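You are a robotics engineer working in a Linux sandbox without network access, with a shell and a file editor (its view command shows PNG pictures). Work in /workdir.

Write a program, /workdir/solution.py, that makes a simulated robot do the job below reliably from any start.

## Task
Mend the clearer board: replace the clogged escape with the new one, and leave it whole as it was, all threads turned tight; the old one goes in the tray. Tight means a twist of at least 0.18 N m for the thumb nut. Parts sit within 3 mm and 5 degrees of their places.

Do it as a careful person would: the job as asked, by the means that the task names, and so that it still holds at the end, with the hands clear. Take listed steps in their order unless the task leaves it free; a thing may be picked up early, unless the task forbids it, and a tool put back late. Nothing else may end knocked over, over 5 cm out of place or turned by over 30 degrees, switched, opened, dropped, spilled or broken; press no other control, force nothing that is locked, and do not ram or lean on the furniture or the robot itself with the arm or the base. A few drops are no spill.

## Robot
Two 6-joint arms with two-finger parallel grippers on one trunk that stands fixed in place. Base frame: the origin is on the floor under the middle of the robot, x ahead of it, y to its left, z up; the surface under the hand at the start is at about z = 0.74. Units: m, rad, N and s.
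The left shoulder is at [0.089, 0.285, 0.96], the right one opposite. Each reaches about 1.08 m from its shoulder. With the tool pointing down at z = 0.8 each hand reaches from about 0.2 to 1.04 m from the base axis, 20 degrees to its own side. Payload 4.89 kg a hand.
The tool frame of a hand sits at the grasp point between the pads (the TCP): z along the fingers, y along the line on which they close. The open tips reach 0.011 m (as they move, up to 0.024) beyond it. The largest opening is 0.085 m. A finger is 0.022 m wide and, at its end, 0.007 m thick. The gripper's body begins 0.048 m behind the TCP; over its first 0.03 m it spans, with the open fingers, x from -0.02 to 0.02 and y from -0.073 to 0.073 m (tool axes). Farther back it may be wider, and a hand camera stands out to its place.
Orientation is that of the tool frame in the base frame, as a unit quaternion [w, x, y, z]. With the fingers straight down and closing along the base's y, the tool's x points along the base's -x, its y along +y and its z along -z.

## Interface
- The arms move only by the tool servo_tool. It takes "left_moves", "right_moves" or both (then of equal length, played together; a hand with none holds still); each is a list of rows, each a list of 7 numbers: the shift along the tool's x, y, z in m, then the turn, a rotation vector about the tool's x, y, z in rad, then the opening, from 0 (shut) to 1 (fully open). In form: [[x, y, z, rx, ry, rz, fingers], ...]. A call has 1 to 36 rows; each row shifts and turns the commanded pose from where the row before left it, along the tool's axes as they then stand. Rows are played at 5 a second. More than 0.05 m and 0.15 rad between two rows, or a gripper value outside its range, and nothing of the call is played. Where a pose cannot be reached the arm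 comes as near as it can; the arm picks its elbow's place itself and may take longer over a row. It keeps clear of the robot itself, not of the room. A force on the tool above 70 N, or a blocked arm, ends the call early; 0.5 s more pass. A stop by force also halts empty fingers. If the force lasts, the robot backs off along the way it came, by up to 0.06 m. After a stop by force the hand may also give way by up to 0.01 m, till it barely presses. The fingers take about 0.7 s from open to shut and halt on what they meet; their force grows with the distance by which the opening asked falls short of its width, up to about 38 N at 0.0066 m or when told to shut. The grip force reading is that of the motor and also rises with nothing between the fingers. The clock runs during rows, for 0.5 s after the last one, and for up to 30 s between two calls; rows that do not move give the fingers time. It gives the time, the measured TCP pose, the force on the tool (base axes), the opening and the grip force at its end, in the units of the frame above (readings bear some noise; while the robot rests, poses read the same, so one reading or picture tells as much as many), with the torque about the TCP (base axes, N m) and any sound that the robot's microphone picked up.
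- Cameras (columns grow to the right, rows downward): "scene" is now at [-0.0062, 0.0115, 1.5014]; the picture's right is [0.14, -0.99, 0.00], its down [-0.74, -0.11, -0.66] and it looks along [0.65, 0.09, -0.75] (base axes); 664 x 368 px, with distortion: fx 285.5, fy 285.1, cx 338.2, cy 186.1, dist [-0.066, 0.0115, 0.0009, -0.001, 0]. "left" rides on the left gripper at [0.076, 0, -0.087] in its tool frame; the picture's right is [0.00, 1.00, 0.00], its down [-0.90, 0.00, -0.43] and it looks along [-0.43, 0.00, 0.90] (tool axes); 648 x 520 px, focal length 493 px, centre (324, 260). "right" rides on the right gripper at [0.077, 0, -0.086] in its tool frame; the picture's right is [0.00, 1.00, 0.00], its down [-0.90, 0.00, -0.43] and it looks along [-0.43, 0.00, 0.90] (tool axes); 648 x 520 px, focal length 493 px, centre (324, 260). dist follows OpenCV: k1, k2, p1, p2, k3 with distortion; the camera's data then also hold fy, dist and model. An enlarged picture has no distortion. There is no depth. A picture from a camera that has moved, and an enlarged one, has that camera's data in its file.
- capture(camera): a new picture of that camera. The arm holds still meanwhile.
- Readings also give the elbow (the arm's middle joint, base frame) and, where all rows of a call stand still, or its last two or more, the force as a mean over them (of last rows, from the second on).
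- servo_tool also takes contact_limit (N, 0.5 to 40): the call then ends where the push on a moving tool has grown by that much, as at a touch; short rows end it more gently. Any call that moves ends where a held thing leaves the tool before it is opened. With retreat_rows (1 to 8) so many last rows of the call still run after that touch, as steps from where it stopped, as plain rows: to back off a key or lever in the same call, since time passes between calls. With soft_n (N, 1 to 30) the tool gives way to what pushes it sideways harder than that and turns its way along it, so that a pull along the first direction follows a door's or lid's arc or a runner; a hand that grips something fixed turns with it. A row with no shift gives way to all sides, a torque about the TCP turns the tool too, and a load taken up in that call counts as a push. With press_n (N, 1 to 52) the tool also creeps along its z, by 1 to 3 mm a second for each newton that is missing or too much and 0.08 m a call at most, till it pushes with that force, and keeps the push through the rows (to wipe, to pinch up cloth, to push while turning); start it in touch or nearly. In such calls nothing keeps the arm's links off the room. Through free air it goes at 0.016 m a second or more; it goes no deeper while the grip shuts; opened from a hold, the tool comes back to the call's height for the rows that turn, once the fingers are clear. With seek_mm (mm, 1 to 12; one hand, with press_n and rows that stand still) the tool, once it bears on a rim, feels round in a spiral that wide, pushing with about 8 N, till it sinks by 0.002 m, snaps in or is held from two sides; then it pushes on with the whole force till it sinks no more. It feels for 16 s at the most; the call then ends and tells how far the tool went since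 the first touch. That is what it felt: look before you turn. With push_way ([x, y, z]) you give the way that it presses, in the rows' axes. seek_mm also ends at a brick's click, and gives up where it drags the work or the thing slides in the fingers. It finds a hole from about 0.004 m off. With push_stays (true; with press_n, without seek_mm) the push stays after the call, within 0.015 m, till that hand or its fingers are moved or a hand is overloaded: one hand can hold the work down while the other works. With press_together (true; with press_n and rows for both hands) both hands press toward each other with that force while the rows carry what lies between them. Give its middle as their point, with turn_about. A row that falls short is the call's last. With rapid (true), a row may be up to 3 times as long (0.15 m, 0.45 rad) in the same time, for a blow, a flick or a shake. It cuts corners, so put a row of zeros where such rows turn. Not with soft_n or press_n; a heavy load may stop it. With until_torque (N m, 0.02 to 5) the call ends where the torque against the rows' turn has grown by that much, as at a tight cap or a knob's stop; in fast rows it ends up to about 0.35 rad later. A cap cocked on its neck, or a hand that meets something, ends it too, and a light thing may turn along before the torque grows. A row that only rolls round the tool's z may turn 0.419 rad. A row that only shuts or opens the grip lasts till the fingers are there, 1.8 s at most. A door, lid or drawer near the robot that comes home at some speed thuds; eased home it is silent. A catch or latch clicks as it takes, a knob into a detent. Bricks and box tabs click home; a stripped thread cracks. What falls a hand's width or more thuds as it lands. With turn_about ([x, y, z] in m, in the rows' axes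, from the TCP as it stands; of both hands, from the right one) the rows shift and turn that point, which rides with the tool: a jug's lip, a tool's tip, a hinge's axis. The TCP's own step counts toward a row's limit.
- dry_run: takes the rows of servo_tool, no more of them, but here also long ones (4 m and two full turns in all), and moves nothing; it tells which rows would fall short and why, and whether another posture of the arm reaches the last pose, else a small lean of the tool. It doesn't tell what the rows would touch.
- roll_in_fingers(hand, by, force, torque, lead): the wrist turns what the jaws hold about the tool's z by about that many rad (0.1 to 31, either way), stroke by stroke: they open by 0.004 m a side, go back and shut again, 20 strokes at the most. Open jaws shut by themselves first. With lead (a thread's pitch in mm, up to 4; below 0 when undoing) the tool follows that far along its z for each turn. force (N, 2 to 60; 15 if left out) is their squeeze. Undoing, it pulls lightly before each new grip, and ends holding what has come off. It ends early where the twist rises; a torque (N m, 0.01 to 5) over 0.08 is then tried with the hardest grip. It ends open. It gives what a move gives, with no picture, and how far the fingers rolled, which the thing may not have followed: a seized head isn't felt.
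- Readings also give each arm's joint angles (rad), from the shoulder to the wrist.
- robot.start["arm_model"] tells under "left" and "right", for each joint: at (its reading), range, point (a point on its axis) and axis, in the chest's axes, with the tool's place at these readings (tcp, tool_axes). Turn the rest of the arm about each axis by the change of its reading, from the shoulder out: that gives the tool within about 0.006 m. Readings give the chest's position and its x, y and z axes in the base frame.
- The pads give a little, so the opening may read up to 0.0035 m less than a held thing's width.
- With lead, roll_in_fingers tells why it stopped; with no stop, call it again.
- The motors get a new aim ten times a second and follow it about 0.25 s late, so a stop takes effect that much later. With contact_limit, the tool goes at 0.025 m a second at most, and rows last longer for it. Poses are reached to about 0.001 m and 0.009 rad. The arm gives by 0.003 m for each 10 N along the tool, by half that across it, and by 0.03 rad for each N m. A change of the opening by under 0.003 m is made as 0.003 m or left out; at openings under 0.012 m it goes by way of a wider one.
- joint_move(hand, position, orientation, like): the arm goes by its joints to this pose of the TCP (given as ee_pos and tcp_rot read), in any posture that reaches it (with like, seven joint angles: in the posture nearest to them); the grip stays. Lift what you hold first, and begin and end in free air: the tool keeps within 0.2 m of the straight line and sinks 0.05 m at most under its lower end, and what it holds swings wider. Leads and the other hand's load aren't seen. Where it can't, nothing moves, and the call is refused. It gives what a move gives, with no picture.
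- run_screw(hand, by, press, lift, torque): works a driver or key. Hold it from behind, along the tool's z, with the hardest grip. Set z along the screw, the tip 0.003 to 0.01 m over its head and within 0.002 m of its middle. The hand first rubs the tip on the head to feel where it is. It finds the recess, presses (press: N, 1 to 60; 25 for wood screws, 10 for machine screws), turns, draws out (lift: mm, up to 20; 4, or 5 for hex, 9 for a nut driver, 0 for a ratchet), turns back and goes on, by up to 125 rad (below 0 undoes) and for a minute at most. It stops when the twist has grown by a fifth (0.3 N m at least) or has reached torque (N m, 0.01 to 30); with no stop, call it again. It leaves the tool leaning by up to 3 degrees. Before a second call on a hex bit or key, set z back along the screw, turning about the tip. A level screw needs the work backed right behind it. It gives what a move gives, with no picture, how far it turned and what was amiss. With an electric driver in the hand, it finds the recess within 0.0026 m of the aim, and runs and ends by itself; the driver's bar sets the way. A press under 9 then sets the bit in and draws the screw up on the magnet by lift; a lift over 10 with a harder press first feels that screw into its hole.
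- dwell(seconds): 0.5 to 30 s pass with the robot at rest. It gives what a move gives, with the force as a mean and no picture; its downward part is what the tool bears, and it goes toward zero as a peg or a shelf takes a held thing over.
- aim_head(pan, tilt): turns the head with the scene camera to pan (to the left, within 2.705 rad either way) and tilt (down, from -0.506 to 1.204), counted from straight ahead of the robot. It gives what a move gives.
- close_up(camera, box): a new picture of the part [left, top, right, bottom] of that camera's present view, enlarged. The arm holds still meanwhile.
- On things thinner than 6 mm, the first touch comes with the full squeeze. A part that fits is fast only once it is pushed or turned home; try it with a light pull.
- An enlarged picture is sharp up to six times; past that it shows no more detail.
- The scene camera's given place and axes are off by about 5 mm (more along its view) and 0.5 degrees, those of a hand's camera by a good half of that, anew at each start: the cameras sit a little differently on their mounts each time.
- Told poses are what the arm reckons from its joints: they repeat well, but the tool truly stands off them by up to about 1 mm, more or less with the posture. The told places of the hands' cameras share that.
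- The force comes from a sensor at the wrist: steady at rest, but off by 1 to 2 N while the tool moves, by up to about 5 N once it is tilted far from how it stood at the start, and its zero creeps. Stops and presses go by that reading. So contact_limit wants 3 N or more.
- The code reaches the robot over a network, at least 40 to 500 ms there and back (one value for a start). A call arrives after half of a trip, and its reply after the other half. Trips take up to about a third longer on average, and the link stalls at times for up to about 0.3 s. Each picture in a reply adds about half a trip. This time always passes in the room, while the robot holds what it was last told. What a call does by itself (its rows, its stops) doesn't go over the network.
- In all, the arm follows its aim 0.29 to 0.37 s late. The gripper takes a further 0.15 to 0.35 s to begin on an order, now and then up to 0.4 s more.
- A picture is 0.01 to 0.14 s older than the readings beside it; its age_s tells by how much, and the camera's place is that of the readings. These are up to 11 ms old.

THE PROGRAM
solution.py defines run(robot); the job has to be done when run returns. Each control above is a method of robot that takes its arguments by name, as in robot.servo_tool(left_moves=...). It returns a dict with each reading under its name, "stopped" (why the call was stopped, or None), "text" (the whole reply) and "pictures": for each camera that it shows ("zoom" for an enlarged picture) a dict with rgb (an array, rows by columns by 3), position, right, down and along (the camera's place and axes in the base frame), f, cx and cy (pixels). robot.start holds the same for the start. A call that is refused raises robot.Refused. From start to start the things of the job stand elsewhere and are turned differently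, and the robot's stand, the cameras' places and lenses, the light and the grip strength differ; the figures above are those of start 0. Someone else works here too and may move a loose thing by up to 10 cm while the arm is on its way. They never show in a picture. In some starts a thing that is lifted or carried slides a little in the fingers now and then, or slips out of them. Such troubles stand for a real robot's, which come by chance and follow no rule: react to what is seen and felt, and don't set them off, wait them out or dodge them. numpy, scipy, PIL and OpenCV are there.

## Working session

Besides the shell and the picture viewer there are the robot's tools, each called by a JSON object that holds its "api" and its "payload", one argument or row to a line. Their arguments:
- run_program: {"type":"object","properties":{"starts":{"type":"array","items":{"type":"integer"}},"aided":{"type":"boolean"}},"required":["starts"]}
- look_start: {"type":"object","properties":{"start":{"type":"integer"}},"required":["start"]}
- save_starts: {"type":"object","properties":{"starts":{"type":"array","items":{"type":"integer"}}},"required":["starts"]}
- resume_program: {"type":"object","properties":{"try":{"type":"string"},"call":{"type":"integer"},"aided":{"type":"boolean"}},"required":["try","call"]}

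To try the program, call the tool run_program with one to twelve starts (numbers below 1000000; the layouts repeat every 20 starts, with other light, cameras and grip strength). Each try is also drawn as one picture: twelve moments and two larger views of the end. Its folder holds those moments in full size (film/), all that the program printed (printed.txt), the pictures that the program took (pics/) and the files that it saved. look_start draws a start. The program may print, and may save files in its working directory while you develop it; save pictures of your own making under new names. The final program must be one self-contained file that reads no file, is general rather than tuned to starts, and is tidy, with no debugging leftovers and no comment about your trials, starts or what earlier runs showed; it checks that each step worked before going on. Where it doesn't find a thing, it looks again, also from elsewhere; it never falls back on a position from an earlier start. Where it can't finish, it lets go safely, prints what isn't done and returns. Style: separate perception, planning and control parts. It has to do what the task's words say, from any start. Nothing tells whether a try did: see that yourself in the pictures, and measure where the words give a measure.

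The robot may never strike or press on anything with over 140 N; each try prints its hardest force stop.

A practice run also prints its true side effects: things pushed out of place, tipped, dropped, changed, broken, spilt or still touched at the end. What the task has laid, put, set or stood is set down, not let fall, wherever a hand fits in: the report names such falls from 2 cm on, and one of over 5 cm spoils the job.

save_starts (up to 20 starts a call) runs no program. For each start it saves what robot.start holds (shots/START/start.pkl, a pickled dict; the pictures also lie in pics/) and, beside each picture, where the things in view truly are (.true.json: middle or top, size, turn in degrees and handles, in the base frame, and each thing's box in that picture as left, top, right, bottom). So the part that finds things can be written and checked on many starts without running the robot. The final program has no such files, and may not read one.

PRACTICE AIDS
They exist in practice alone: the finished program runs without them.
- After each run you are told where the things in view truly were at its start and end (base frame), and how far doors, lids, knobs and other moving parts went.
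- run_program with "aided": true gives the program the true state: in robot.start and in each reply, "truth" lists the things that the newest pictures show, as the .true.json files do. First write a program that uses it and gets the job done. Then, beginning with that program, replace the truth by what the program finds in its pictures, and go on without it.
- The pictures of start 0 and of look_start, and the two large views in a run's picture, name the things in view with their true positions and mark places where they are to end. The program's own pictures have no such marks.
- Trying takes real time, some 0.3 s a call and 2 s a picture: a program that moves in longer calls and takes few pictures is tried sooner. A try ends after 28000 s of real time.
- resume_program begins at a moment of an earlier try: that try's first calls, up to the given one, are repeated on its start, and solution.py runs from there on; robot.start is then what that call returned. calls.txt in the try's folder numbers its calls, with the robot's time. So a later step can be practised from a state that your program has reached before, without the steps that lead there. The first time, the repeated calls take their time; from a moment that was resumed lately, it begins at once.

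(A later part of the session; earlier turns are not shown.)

```bash
cd /workdir && wc -l src/* && cat src/a_head.py src/b_perception.py
```

```text
   66 src/a_head.py
  207 src/b_perception.py
   96 src/c_dots.py
   22 src/d_parts.py
  119 src/e_planning.py
  174 src/f_control.py
  391 src/g_job.py
 1075 total
"""Mend the clearer board: swap its clogged escape for the new one.

The left hand undoes both thumb nuts and lays them and the cover on the board's
floor, the right hand sets the clogged escape down in the tray, and the left
hand then fits the new escape, the cover and the nuts and turns the nuts tight.

Poses are 4 x 4 matrices in the base frame. A part's own frame lies in the
middle of its top face, with x along its length and z up. Units: m, rad, N.
"""
import cv2
import numpy as np
from numpy.linalg import inv, norm
from scipy.optimize import least_squares
from scipy.spatial import cKDTree
from scipy.spatial.transform import Rotation

# ------------------------------------------------------------------ geometry


def frame(x=0.0, y=0.0, z=0.0, yaw=0.0):
    """A level pose."""
    return motion([x, y, z, 0.0, 0.0, yaw])


def motion(step):
    """The pose given by a shift and a rotation vector."""
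    pose = np.eye(4)
    pose[:3, :3] = Rotation.from_rotvec(step[3:]).as_matrix()
    pose[:3, 3] = step[:3]
    return pose


def step_of(pose):
    """The shift and the rotation vector of a pose."""
    return np.r_[pose[:3, 3], Rotation.from_matrix(pose[:3, :3]).as_rotvec()]


def apply(pose, points):
    return np.asarray(points) @ pose[:3, :3].T + pose[:3, 3]


def wrap(angle, period=2 * np.pi):
    return (angle + period / 2) % period - period / 2


def yaw_of(pose):
    return np.arctan2(-pose[0, 1], pose[1, 1])


def tilt_of(pose):
    return np.arccos(min(1.0, abs(pose[2, 2])))


def levelled(pose, z=None):
    return frame(*pose[:2, 3], pose[2, 3] if z is None else z, yaw_of(pose))


def raised(pose, by):
    return frame(z=by) @ pose


def gap(first, second):
    """The level distance between two poses."""
    return norm(first[:2, 3] - second[:2, 3])


# ---------------------------------------------------------------- perception


class View:
    """A picture with the pose and the lens of its camera."""

    def __init__(self, picture, mount=np.eye(4)):
        axes = np.column_stack([picture[key] for key in ("right", "down", "along")])
        self.told = motion(np.r_[picture["position"], Rotation.from_matrix(axes).as_rotvec()])
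        self.pose = self.told @ mount
        self.rgb = np.asarray(picture["rgb"], np.float32)
        self.size = np.array(self.rgb.shape[1::-1])
        self.focal = np.array([picture["f"], picture.get("fy") or picture["f"]])
        self.centre = np.array([picture["cx"], picture["cy"]]) - 0.5
        self.dist = picture.get("dist")

    def project(self, points, pose=None):
        """The pixels of points in the base frame."""
        local = apply(inv(self.pose if pose is None else pose), points)
        ray = np.clip(local[..., :2] / np.maximum(local[..., 2:], 1e-3), -3, 3)
        if self.dist is not None:
            k1, k2, p1, p2, k3 = self.dist
            x, y = ray[..., :1], ray[..., 1:]
            r2 = x * x + y * y
            ray = (ray * (1 + r2 * (k1 + r2 * (k2 + r2 * k3) + 0) + 2 * (p1 * y + p2 * x))
                   + r2 * [p2, p1])
        return ray * self.focal + self.centre

    def shows(self, pixels):
        return np.all((pixels > 2) & (pixels < self.size - 3), axis=-1)

    def scale(self, point):
        """Pixels per metre at a point."""
        return self.focal[0] / max(apply(inv(self.pose), point)[2], 0.02)

    def smoothed(self, blur):
        return cv2.GaussianBlur(self.rgb, (0, 0), blur)


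def sample(image, pixels):
    return cv2.remap(image, pixels.astype(np.float32), None, cv2.INTER_CUBIC, borderMode=cv2.BORDER_REPLICATE)


def gradients(image):
    return [cv2.Sobel(image, cv2.CV_32F, *axis, scale=1 / 8) for axis in ((1, 0), (0, 1))]


class Outline:
    """The edges of a thing as points with tangents, in the thing's own frame."""

    def __init__(self, lines, cell, slack, period):
        self.cell = cell        # the step of the coarse search
        self.slack = slack      # how far a true edge may lie off
        self.period = period    # the turn after which it looks the same; 0 if round
        points, tangents, groups = [], [], []
        for group, line in lines:
            line = np.asarray(line, float) / 1000
            for start, end in zip(line, line[1:]):
                length = norm(end - start)
                count = max(1, round(length / (2 * cell)))
                for share in (np.arange(count) + 0.5) / count:
                    points.append(start + share * (end - start))
                    tangents.append((end - start) / length)
                    groups.append(group)
        self.points, self.tangents = (np.pad(v, ((0, 0), (0, 1))) for v in (points, tangents))
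        self.groups = np.array(groups)
        self.radius = norm(self.points, axis=1).max()

    def template(self, yaw, cell):
        """The edges as a square of doubled normal directions."""
        half = int(self.radius / cell) + 2
        turn = frame(yaw=yaw)
        column, row = (np.round(apply(turn, self.points)[:, :2] / cell).astype(int) + half).T
        angle = 2 * np.arctan2(*apply(turn, self.tangents)[:, 1::-1].T)
        square = np.zeros((2 * half + 1, 2 * half + 1, 2), np.float32)
        np.add.at(square, (row, column), -np.c_[np.cos(angle), np.sin(angle)] / len(angle))
        return square


def arc(x, y, radius, start=0.0, end=2 * np.pi, sides=36):
    angles = np.linspace(start, end, sides + 1)
    return np.c_[x + radius * np.cos(angles), y + radius * np.sin(angles)]


def mirrored(*lines):
    """Lines of one quadrant, repeated in all four."""
    return [(group, np.asarray(line) * [sx, sy])
            for group, line in lines for sx in (1, -1) for sy in (1, -1)]


BOARD_EDGES = Outline(mirrored((0, [(0, 115), (230, 115), (230, 0)]),
                               (1, [(0, 95), (210, 95), (210, 0)])), 0.003, 0.002, np.pi)
TRAY_EDGES = Outline(mirrored((0, [(0, 59), (104, 59)]), (1, [(114, 49), (114, 0)]),
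                              (1, arc(104, 49, 10, 0, np.pi / 2, 2))), 0.002, 0.0015, np.pi)
ESCAPE_EDGES = Outline(mirrored((0, [(0, 26), (85, 26), (85, 4.5)]),
                                (0, [(0, 23), (14.2, 23)]), (0, [(20, 23), (58, 23)]),
                                (0, [(64, 23), (82, 23), (82, 7)]),
                                (1, [(14.2, 23), (36, 4.5)]), (1, [(18.9, 23), (40.1, 4.5)]),
                                (1, [(58.3, 23), (79.2, 4.5)]), (1, [(63, 23), (82, 6.3)]),
                                (2, arc(50, 0, 7.2, 0, np.pi, 12)),
                                (2, arc(50, 0, 3.6, 0, np.pi, 10))), 0.001, 0.0003, np.pi)
COVER_EDGES = Outline(mirrored((0, [(0, 26), (85, 26), (85, 0)]),
                               (1, arc(50, 0, 3.9, 0, np.pi, 10))), 0.001, 0.0003, np.pi)
NUT_EDGES = Outline([(0, arc(0, 0, 12.25)), (1, arc(0, 0, 3.35))], 0.0006, 0.00033, 0)
BORE_EDGES = Outline([(0, arc(0, 0, 3.35, sides=60))], 0.0002, 0.00012, 0)
STUD_EDGES = Outline([(0, arc(0, 0, 2.05, sides=48))], 0.0001, 0.00007, 0)


def edge_field(flat, seen):
    """Per pixel, the doubled direction of the colour gradient, faded where it is no more than grain."""
    gx, gy = gradients(flat)
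    xx, yy, xy = (gx * gx).sum(2), (gy * gy).sum(2), (gx * gy).sum(2)
    grain = np.median((xx + yy)[seen]) + 0.1
    return np.dstack([xx - yy, 2 * xy]) * (seen / (xx + yy + 3 * grain))[..., None].astype(np.float32)


def candidates(view, outline, plane, reach, turn, count, allowed=None):
    """Likely poses of an outline on a plane, within reach and turn of that plane's pose."""
    cell = max(outline.cell, 0.6 / view.scale(plane[:3, 3]))
    side = int(outline.radius / cell) + 2
    half = int(reach / cell) + side
    x, y = np.meshgrid(*[np.arange(-half, half + 1) * cell] * 2)
    points = apply(plane, np.dstack([x, y, 0 * x]))
    pixels = view.project(points)
    seen = view.shows(pixels)
    if not seen.any():
        return []
    flat = sample(view.smoothed(max(0.5, 0.5 * cell * view.scale(plane[:3, 3]))), pixels)
    field = cv2.GaussianBlur(edge_field(flat, seen), (0, 0), 0.7)
    turn = min(turn, outline.period / 2)
    yaws = np.linspace(-turn, turn, 2 * int(turn * outline.radius / (2 * cell)) + 1)
    scores = np.array([cv2.matchTemplate(field, outline.template(yaw, cell), cv2.TM_CCORR) for yaw in yaws])
    best, found = scores.max(0), []
    if allowed is not None:
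        best *= allowed(points[side:-side, side:-side])
    while len(found) < count and best.max() > 0.1:
        row, column = np.unravel_index(best.argmax(), best.shape)
        spot = np.array([column, row]) + side - half
        found.append(plane @ frame(*spot * cell, 0, yaws[scores[:, row, column].argmax()]))
        cv2.circle(best, (int(column), int(row)), max(3, int(reach / cell / 15)), 0, -1)
    return found


class EdgeProbe:
    """Looks across an outline's points for edges, in units of the outline's slack."""

    def __init__(self, view, outline, pose):
        self.view, self.outline = view, outline
        self.unit = max(1.0, outline.slack * view.scale(pose[:3, 3]))
        self.image = view.smoothed(0.55 * self.unit)
        self.grain = self.unit * np.median(norm(np.dstack(gradients(self.image))[::3, ::3], axis=2))

    def __call__(self, pose, span):
        """Per point: its pixel, its normal, the way to the likeliest edge, and whether there is one."""
        points = self.outline.points
        pixels = self.view.project(apply(pose, points))
        along = self.view.project(apply(pose, points + 1e-4 * self.outline.tangents)) - pixels
        along *= self.unit / (norm(along, axis=1, keepdims=True) + 1e-9)
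        normal = along[:, ::-1] * [1, -1]
        ways = np.arange(-span - 1, span + 1.01, 0.5)
        line = pixels[:, None] + ways[:, None] * normal[:, None]
        before, middle, after = (sample(self.image, line + shift * along[:, None]) for shift in (-1, 0, 1))
        profile = (before + middle + after) / 3
        slope = norm(profile[:, 2:] - profile[:, :-2], axis=2)
        low, peak, high, ways = slope[:, :-2], slope[:, 1:-1], slope[:, 2:], ways[2:-2]
        sideways = norm(after - before, axis=2)[:, 2:-2] / 2
        is_edge = (peak >= low) & (peak > high) & (peak > 1.6 * self.grain + 0.3) & (peak > 1.5 * sideways)
        strength = is_edge * np.sqrt(peak) * np.exp(-(ways / span) ** 2)
        pick = np.arange(len(pixels)), strength.argmax(1)
        bend = np.maximum(2 * peak[pick] - low[pick] - high[pick], 1e-9)
        way = ways[pick[1]] + 0.25 * (high[pick] - low[pick]) / bend
        return pixels, normal, way, (strength[pick] > 0) & self.view.shows(pixels)


LYING, LEVEL, FREE = (0, 1, 5), (0, 1, 2, 5), (0, 1, 2, 3, 4, 5)


def fit_outline(view, outline, pose, free=LYING):
    """Pull an outline onto the picture's edges. Gives its pose and the share of it that is borne out."""
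    axes = np.diag([1, 1, 1, *[1 / outline.radius] * 3])[[k for k in free if outline.period or k != 5]]
    axes *= outline.slack
    probe = EdgeProbe(view, outline, pose)
    for span in (5, 5, 4, 3, 2, 2):
        pixels, normal, way, found = probe(pose, span)
        if found.sum() < 12:
            return pose, 0.0
        points, pixels, normal, way = outline.points[found], pixels[found], normal[found], way[found]

        def misfit(values):
            shift = view.project(apply(pose @ motion(values @ axes), points)) - pixels
            return np.r_[(shift * normal).sum(1) / probe.unit ** 2 - way, 0.1 * values]

        fit = least_squares(misfit, np.zeros(len(axes)), loss="cauchy", f_scale=span / 4, max_nfev=10)
        pose = pose @ motion(fit.x @ axes)
    pixels, _, way, found = probe(pose, 1.5)
    borne, shown = found & (np.abs(way) < 1), view.shows(pixels)
    return pose, min(borne[group].sum() / max(shown[group].sum(), 0.6 * group.sum())
                     for group in (outline.groups == g for g in set(outline.groups)))


def find_outline(view, outline, plane, reach, turn=np.pi, free=LYING, count=4, allowed=None):
    """The fits of an outline near a pose, the best first."""
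    fits = [fit_outline(view, outline, pose, free)
            for pose in candidates(view, outline, plane, reach, turn, count, allowed)]
    return sorted(fits, key=lambda fit: -fit[1])
```

```bash
cd /workdir && cat src/c_dots.py src/d_parts.py src/e_planning.py
```

```text
def dark_spots(rgb, radius):
    """The middles of small, round, dark spots of about that radius, in pixels."""
    grey = np.log(rgb.mean(2) + 8)
    blob = cv2.GaussianBlur(grey, (0, 0), 1.06 * radius) - cv2.GaussianBlur(grey, (0, 0), 0.62 * radius)
    peak = (blob == cv2.dilate(blob, np.ones((5, 5), np.uint8))) & (blob > 0.035)
    rim = int(radius) + 2
    peak[:rim] = peak[-rim:] = peak[:, :rim] = peak[:, -rim:] = False
    v, u = np.nonzero(peak)
    gu, gv = (blob[v, u + 1] - blob[v, u - 1]) / 2, (blob[v + 1, u] - blob[v - 1, u]) / 2
    uu = blob[v, u + 1] + blob[v, u - 1] - 2 * blob[v, u]
    vv = blob[v + 1, u] + blob[v - 1, u] - 2 * blob[v, u]
    uv = (blob[v + 1, u + 1] + blob[v - 1, u - 1] - blob[v + 1, u - 1] - blob[v - 1, u + 1]) / 4
    det = uu * vv - uv ** 2
    round_ = det > 0.17 * (uu + vv) ** 2
    det = np.where(round_, det, 1)
    return np.c_[u - (vv * gu - uv * gv) / det, v - (uu * gv - uv * gu) / det][round_]


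def square_grid(spots):
    """The largest square grid among the spots: whole-numbered cells and their pixels."""
    best = np.zeros((0, 2), int), np.zeros((0, 2))
    if len(spots) < 30:
        return best
    near = spots[cKDTree(spots).query(spots, 5)[1][:, 1:]] - spots[:, None]
    near = np.take_along_axis(near, np.argsort(np.arctan2(near[..., 1], near[..., 0]))[..., None], 1)
    a, b = (near[:, 0] - near[:, 2]) / 2, (near[:, 1] - near[:, 3]) / 2
    area = a[:, 0] * b[:, 1] - a[:, 1] * b[:, 0]
    skew = norm(near[:, 0] + near[:, 2], axis=1) + norm(near[:, 1] + near[:, 3], axis=1)
    seeds = np.argsort(skew / np.sqrt(np.maximum(area, 1e-6)))[:8]
    for seed in seeds[area[seeds] > 9]:
        to_grid = inv(np.r_[np.c_[a[seed], b[seed], spots[seed]], [[0, 0, 1]]])
        for reach, slack in ((2.3, 0.2), (4, 0.2), (7, 0.2), (12, 0.2), (20, 0.2), (40, 0.12), (40, 0.12)):
            cells = cv2.perspectiveTransform(spots[None], to_grid)[0]
            fits = (np.abs(cells - np.round(cells)).max(1) < slack) & (norm(cells, axis=1) < reach)
            to_grid = cv2.findHomography(spots[fits], np.round(cells[fits]))[0] if fits.sum() >= 8 else None
            if to_grid is None:
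                break
        else:
            if fits.sum() > len(best[0]):
                best = np.round(cells[fits]).astype(int), spots[fits]
    return best


def perforated(cells):
    """Which cells of the cover's 5 mm grid hold a perforation."""
    i, j = np.abs(cells).T
    return (i >= 2) & (i <= 16) & (j <= 4) & ~((np.abs(i - 10) <= 1) & (j <= 1))


def cover_dots(view, guess):
    """The cover's perforations as points in its own frame and as pixels, or None."""
    cells, pixels = square_grid(dark_spots(view.rgb, 0.00125 * view.scale(guess[:3, 3])))
    options = [grid + [i, j] for grid in (cells * [1, -1], cells[:, ::-1])
               for i in range(-16, 17) for j in range(-4, 5)]
    counts = np.array([perforated(option).sum() for option in options])
    if counts.max() < 70 or np.sort(counts)[-2] > counts.max() - 3:
        return None
    cells = options[counts.argmax()]
    points, pixels = np.pad(0.005 * cells, ((0, 0), (0, 1)))[perforated(cells)], pixels[perforated(cells)]
    expected = view.project(apply(guess, points))
    if ((expected - expected.mean(0)) * (pixels - pixels.mean(0))).sum() < 0:
        points = -points
    return points, pixels


def fit_dots(view, guess, free=FREE):
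    """The cover's pose from its perforations, or None."""
    dots = cover_dots(view, guess)
    if dots is None:
        return None
    pose = guess
    for axes in (LYING, free):
        spread = np.eye(6)[list(axes)]
        fit = least_squares(lambda v: (view.project(apply(pose @ motion(v @ spread), dots[0])) - dots[1]).ravel(),
                            np.zeros(len(axes)), loss="soft_l1", f_scale=0.5)
        pose = pose @ motion(fit.x @ spread)
    return pose if np.median(np.abs(fit.fun)) < 1.0 else None


def fit_mount(sightings, cover):
    """How a hand's camera really sits, and the cover's pose, from several views of its perforations."""
    doubt = np.array([0.003] * 3 + [0.005] * 3 + [0.05, 0.05, 0.002, 0.3])

    def unpack(values):
        values = values * doubt
        return motion(values[:6]), cover @ frame(*values[6:])

    def misfit(values):
        mount, pose = unpack(values)
        return np.concatenate([(view.project(apply(pose, points), view.told @ mount) - pixels).ravel()
                               for view, points, pixels in sightings] + [values])

    fit = least_squares(misfit, np.zeros(10), loss="soft_l1", f_scale=1.0)
    return *unpack(fit.x), np.sqrt(np.mean(fit.fun[:-10] ** 2))


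def sight(view, part, guess, reach, turn=np.pi, free=LYING, others=()):
    """A part's pose in a view, within reach of a guess and apart from its likes, or None."""
    if part.perforated:
        pose = fit_dots(view, guess, free)
        if pose is not None:
            return pose
    for pose, support in find_outline(view, part.edges, guess, reach, turn, free):
        if support >= part.support and all(gap(pose, other) > 0.015 for other in others):
            return pose
    return None


def sight_askew(view, part, guess, reach, turn=np.pi, others=()):
    """The same for a part that may lean or lie higher or lower than guessed."""
    for rise, pitch, roll in ((0, 0, 0), (0.005, 0, 0), (-0.005, 0, 0), (0, 0.12, 0), (0, -0.12, 0),
                              (0, 0, 0.2), (0, 0, -0.2), (0.01, 0, 0), (-0.01, 0, 0)):
        pose = sight(view, part, guess @ motion([0, 0, rise, roll, pitch, 0]), reach, turn, FREE, others)
        if pose is not None:
            return pose
    return None


# ------------------------------------------------------------------ planning

TABLE = 0.74
FLOOR = TABLE + 0.014           # the board's floor, on which the escape lies
FRAME_TOP = FLOOR + 0.010
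COVER_TOP = FLOOR + 0.018
STUD_TOP = FLOOR + 0.028
TRAY_FLOOR = TABLE + 0.004
TRAY_RIM = TABLE + 0.032
OVER_STUDS = STUD_TOP + 0.009   # the underside of a carried part: clear, yet low enough for a slip
OVER_RIMS = TRAY_RIM + 0.008
HOVER = 0.84                    # the empty hand passes over all that lies on the board
CRUISE = 1.05                   # ... and over all that stands on the table
STUD_SPAN = 0.1
LEAD = 0.001 / (2 * np.pi)      # the thread's advance per radian
DOWN = np.diag([-1.0, 1.0, -1.0, 1.0])


class Thing:
    """Something to be found: its edges, how much of them must show, and where it was last seen."""

    perforated = False

    def __init__(self, name, edges, support, top):
        self.name, self.edges, self.support, self.top = name, edges, support, top
        self.pose = None


class Part(Thing):
    """A thing to be handled, with the way to grasp it and its place of rest on the board."""

    def __init__(self, name, edges, support, height, width, squeeze, grasp, rest, sight_line):
        super().__init__(name, edges, support, TABLE + height)
        self.height, self.width, self.squeeze = height, width, squeeze
        self.nominal = self.grasp = grasp @ DOWN
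        self.rest = raised(rest, height)
        self.sight_line = sight_line
        self.perforated = edges is COVER_EDGES


def make_escape(name, support):
    return Part(name, ESCAPE_EDGES, support, height=0.016, width=0.052, squeeze=0.047,
                grasp=frame(z=0.007), rest=frame(-0.11, 0.045), sight_line=0.01)


def make_cover():
    return Part("cover", COVER_EDGES, 0.6, height=0.002, width=0.012, squeeze=0.0,
                grasp=frame(z=0.027, yaw=np.pi / 2), rest=frame(0.11, 0.06), sight_line=0.035)


def make_nut(name, along):
    return Part(name, NUT_EDGES, 0.6, height=0.015, width=0.0255, squeeze=0.019,
                grasp=frame(z=0.012), rest=frame(along, -0.062), sight_line=0.022)


def turned_for(part, pose, heading):
    """Among a symmetric part's equal poses, the one whose grasp points nearest to a heading."""
    turn = heading - yaw_of(pose @ part.grasp)
    return pose @ frame(yaw=turn - wrap(turn, part.edges.period) if part.edges.period else turn)


def viewpoint(target, height, heading):
    """The tool's pose, so high over a target, that shows it clear of the fingers."""
    return frame(*target[:3, 3], heading) @ frame(0.045 - 0.36 * height, 0, height) @ DOWN


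def calibration_poses(cover, heading):
    """Views of the cover that shift, turn and lean enough to tell how a camera is mounted."""
    middle = frame(*cover[:3, 3], heading)
    steps = ([0, 0.06, 0.15, 0, 0, 0], [0, -0.06, 0.15, 0, 0, 0], [0, 0, 0.08, 0, 0, 1.2],
             [0, 0, 0.08, 0, 0, -1.2], [0, -0.027, 0.075, 0.35, 0, 0], [0, 0.027, 0.075, -0.35, 0, 0],
             [-0.027, 0, 0.075, 0, -0.35, 0], [0.02, 0, 0.06, 0, 0, 0])
    return [middle @ motion(step) @ DOWN for step in steps]


def empty_route(start, target, shoulder):
    """Up, across and down; a long way leads over everything, within the arm's reach."""
    height = max(start[2, 3], target[2, 3], CRUISE if gap(start, target) > 0.25 else HOVER)
    route = [raised(pose, height - pose[2, 3]) for pose in (start, target)]
    for pose in route if height >= CRUISE else ():
        out = pose[:2, 3] - shoulder
        pose[:2, 3] = shoulder + out * min(1.0, 0.85 / norm(out))
    return route + [target]


def studs_of(board):
    return [board @ frame(along, 0, STUD_TOP - FLOOR) for along in (STUD_SPAN / 2, -STUD_SPAN / 2)]


def board_from(left_stud, right_stud):
    """The board's pose: the middle of its floor, with x toward the left stud."""
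    a, b = left_stud[:2, 3], right_stud[:2, 3]
    return frame(*(a + b) / 2, FLOOR, np.arctan2(*(a - b)[::-1]))


def board_like(pose):
    """The board's pose from that of something that lies along it, about its middle."""
    return frame(*pose[:2, 3], FLOOR, np.pi / 2 + wrap(yaw_of(pose) - np.pi / 2, np.pi))


def on_board(board, pose):
    x, y = np.abs((inv(board) @ pose)[:2, 3])
    return x < 0.21 and y < 0.095


def loaded_route(board, part, start, target):
    """A carried part's poses from over its start to over its target; it leaves and enters by the board's ends."""
    def over(pose):
        return levelled(pose, (OVER_STUDS if on_board(board, pose) else OVER_RIMS) + part.height)

    if on_board(board, start) == on_board(board, target):
        return [over(start), over(target)]
    inner, outer = (start, target) if on_board(board, start) else (target, start)
    side = np.sign((inv(board) @ outer)[0, 3])
    gates = [frame(*(board @ frame(side * along))[:3, 3], yaw_of(inner)) for along in (0.15, 0.3)]
    route = [over(pose) for pose in (inner, *gates, outer)]
    return route if inner is start else route[::-1]
```

```bash
cd /workdir && cat src/f_control.py
```

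```text
# ------------------------------------------------------------------- control


class Setback(Exception):
    """A step went wrong in a way that another attempt may put right."""


class Unfinished(Exception):
    """The job cannot be completed."""


def zoomed(robot, camera, view, point, half):
    """An enlarged picture that reaches half to either side of a point."""
    wide = np.clip(half * view.scale(point), view.size[0] / 12, view.size[0] / 2)
    corner = wide * view.size / view.size[0]
    middle = np.clip(view.project(point), corner, view.size - corner)
    box = [int(round(v)) for v in (*(middle - corner), *(middle + corner))]
    return robot.close_up(camera=camera, box=box)["pictures"]["zoom"]


class Head:
    """The scene camera."""

    def __init__(self, robot):
        self.robot = robot

    def search(self, thing, others=()):
        """A thing's rough pose anywhere on the table, or None."""
        for pan in (0.0, 0.45, -0.45):
            self.robot.aim_head(pan=pan, tilt=0.88)
            whole = View(self.robot.capture(camera="scene")["pictures"]["scene"])
            for rough, _ in find_outline(whole, thing.edges, frame(0.6, 0, thing.top), 0.65, count=6)[:3]:
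                near = View(zoomed(self.robot, "scene", whole, rough[:3, 3], 2.2 * thing.edges.radius))
                pose = sight(near, thing, rough, 0.05, others=others)
                if pose is not None:
                    return pose
        return None


class Hand:
    """One arm with its gripper and camera."""

    FULL = 0.085
    SWING = 2.85    # how far the wrist is turned either way

    def __init__(self, robot, side):
        self.robot, self.side = robot, side
        self.sign = 1 if side == "left" else -1
        self.mount = np.eye(4)      # the camera's true pose in its told one
        self.height_error = 0.0     # taken off the told heights
        self.load = None
        self.read(robot.start)
        self.aim, self.opening = self.pose, min(self.width, self.FULL)
        self.picture = robot.start["pictures"][side]
        self.camera = inv(self.pose) @ View(self.picture).told
        self.shoulder = np.array(robot.start["arm_model"][side]["point"][0][:2])
        self.home = frame(0.5, 0.6 * self.sign, CRUISE) @ DOWN

    def read(self, reply):
        w, x, y, z = reply[self.side + "_tcp_rot"]
        told = motion(np.r_[reply[self.side + "_ee_pos"], Rotation.from_quat([x, y, z, w]).as_rotvec()])
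        self.pose = raised(told, -self.height_error)
        self.width = reply[self.side + "_grip_width"]
        self.lift = reply[self.side + "_ft_force"][2]
        self.twist = reply[self.side + "_ft_torque"][2]
        joints = self.sign * np.array(reply[self.side + "_joint angles"])
        self.wound = joints[-1]     # grows as the tool turns anticlockwise, seen from above
        self.bearing = joints[0]

    @property
    def heading(self):
        """The tool's yaw, counted on past half a turn."""
        rough = self.wound - self.bearing
        return rough + wrap(yaw_of(self.aim) - rough)

    def set_level(self, error):
        self.height_error += error
        self.pose, self.aim = raised(self.pose, -error), raised(self.aim, -error)

    def play(self, steps, **options):
        """Play steps of the tool. Tells whether they were cut short."""
        for first in range(0, len(steps), 36):
            part = steps[first:first + 36]
            rows = [[*map(float, step), self.opening / self.FULL] for step in part]
            reply = self.robot.servo_tool(**{self.side + "_moves": rows}, **options)
            self.read(reply)
            if reply["stopped"] or "press_n" in options:
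                self.aim = self.pose
                return bool(reply["stopped"])
            for step in part:
                self.aim = self.aim @ motion(step)
        return False

    def steps_through(self, poses, pace, turn):
        """Steps in straight lines through poses; the tool never turns by way of the back."""
        steps, start, heading = [], self.aim, self.heading
        for end in poses:
            swing = yaw_of(end) - heading
            upright = frame(yaw=-heading) @ start
            lean = step_of(inv(upright) @ frame(yaw=-yaw_of(end)) @ end)[3:]
            shift = end[:3, 3] - start[:3, 3]
            count = int(max(norm(shift) / pace, (abs(swing) + norm(lean)) / turn)) + 1
            origin = start[:3, 3]
            for share in np.arange(1, count + 1) / count:
                pose = frame(yaw=heading + share * swing) @ upright @ motion(np.r_[0, 0, 0, share * lean])
                pose[:3, 3] = origin + share * shift
                steps.append(step_of(inv(start) @ pose))
                start = pose
            steps.append(np.zeros(6))
            heading += swing
        return steps

    def move(self, *poses, pace=0.045, exact=True):
        """Go through poses in free air."""
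        stopped = self.play(self.steps_through(poses, pace, 0.14))
        self.check_load()
        miss = step_of(inv(self.aim) @ self.pose)
        small = norm(miss[:3]) < 0.002 and norm(miss[3:]) < 0.02
        self.aim = self.aim @ motion(0.3 * miss) if small else self.pose
        if stopped or (exact and norm(self.pose[:3, 3] - poses[-1][:3, 3]) > 0.01):
            raise Setback(f"the {self.side} hand did not get where it was sent")

    def travel(self, target, exact=True):
        self.move(*empty_route(self.aim, target, self.shoulder), exact=exact)

    def rise(self, by):
        self.move(raised(self.aim, by), pace=0.01)

    def feel_to(self, target, limit=4.0, pace=0.002):
        """Go slowly toward a pose. Tells whether something was touched on the way."""
        touched = self.play(self.steps_through([target], pace, 0.05), contact_limit=limit)
        self.check_load()
        return touched

    def roll(self, angle, lead=0.0, pace=0.41, **options):
        """Turn about the tool's axis, anticlockwise from above, rising by lead for each radian."""
        count = int(abs(angle) / pace) + 1
        return self.play([np.array([0, 0, -lead, 0, 0, -1]) * angle / count] * count, **options)

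    def rest(self):
        self.play([np.zeros(6)] * 3)

    def set_fingers(self, opening):
        if opening != self.opening:
            self.opening = opening
            self.play([np.zeros(6)])

    def close_on(self, part, opening=None):
        self.set_fingers(part.squeeze if opening is None else opening)
        self.load = part
        self.check_load()

    def let_go(self):
        part, self.load = self.load, None
        self.set_fingers(part.width + 0.012)

    def check_load(self):
        part = self.load
        if part is not None and not -0.003 < self.width - part.width < 0.003:
            self.load, part.pose = None, self.pose @ inv(part.grasp)
            raise Setback(f"the {part.name} is not between the fingers")

    def look(self, point=None, half=None):
        """A view from the hand's camera, enlarged round a point if one is given."""
        if point is None:
            picture = self.robot.capture(camera=self.side)["pictures"][self.side]
        else:
            expected = View(self.picture)
            expected.pose = self.pose @ self.camera @ self.mount
            picture = zoomed(self.robot, self.side, expected, point, half)
        return View({**picture, "position": picture["position"] - np.array([0, 0, self.height_error])},
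                    self.mount)
```

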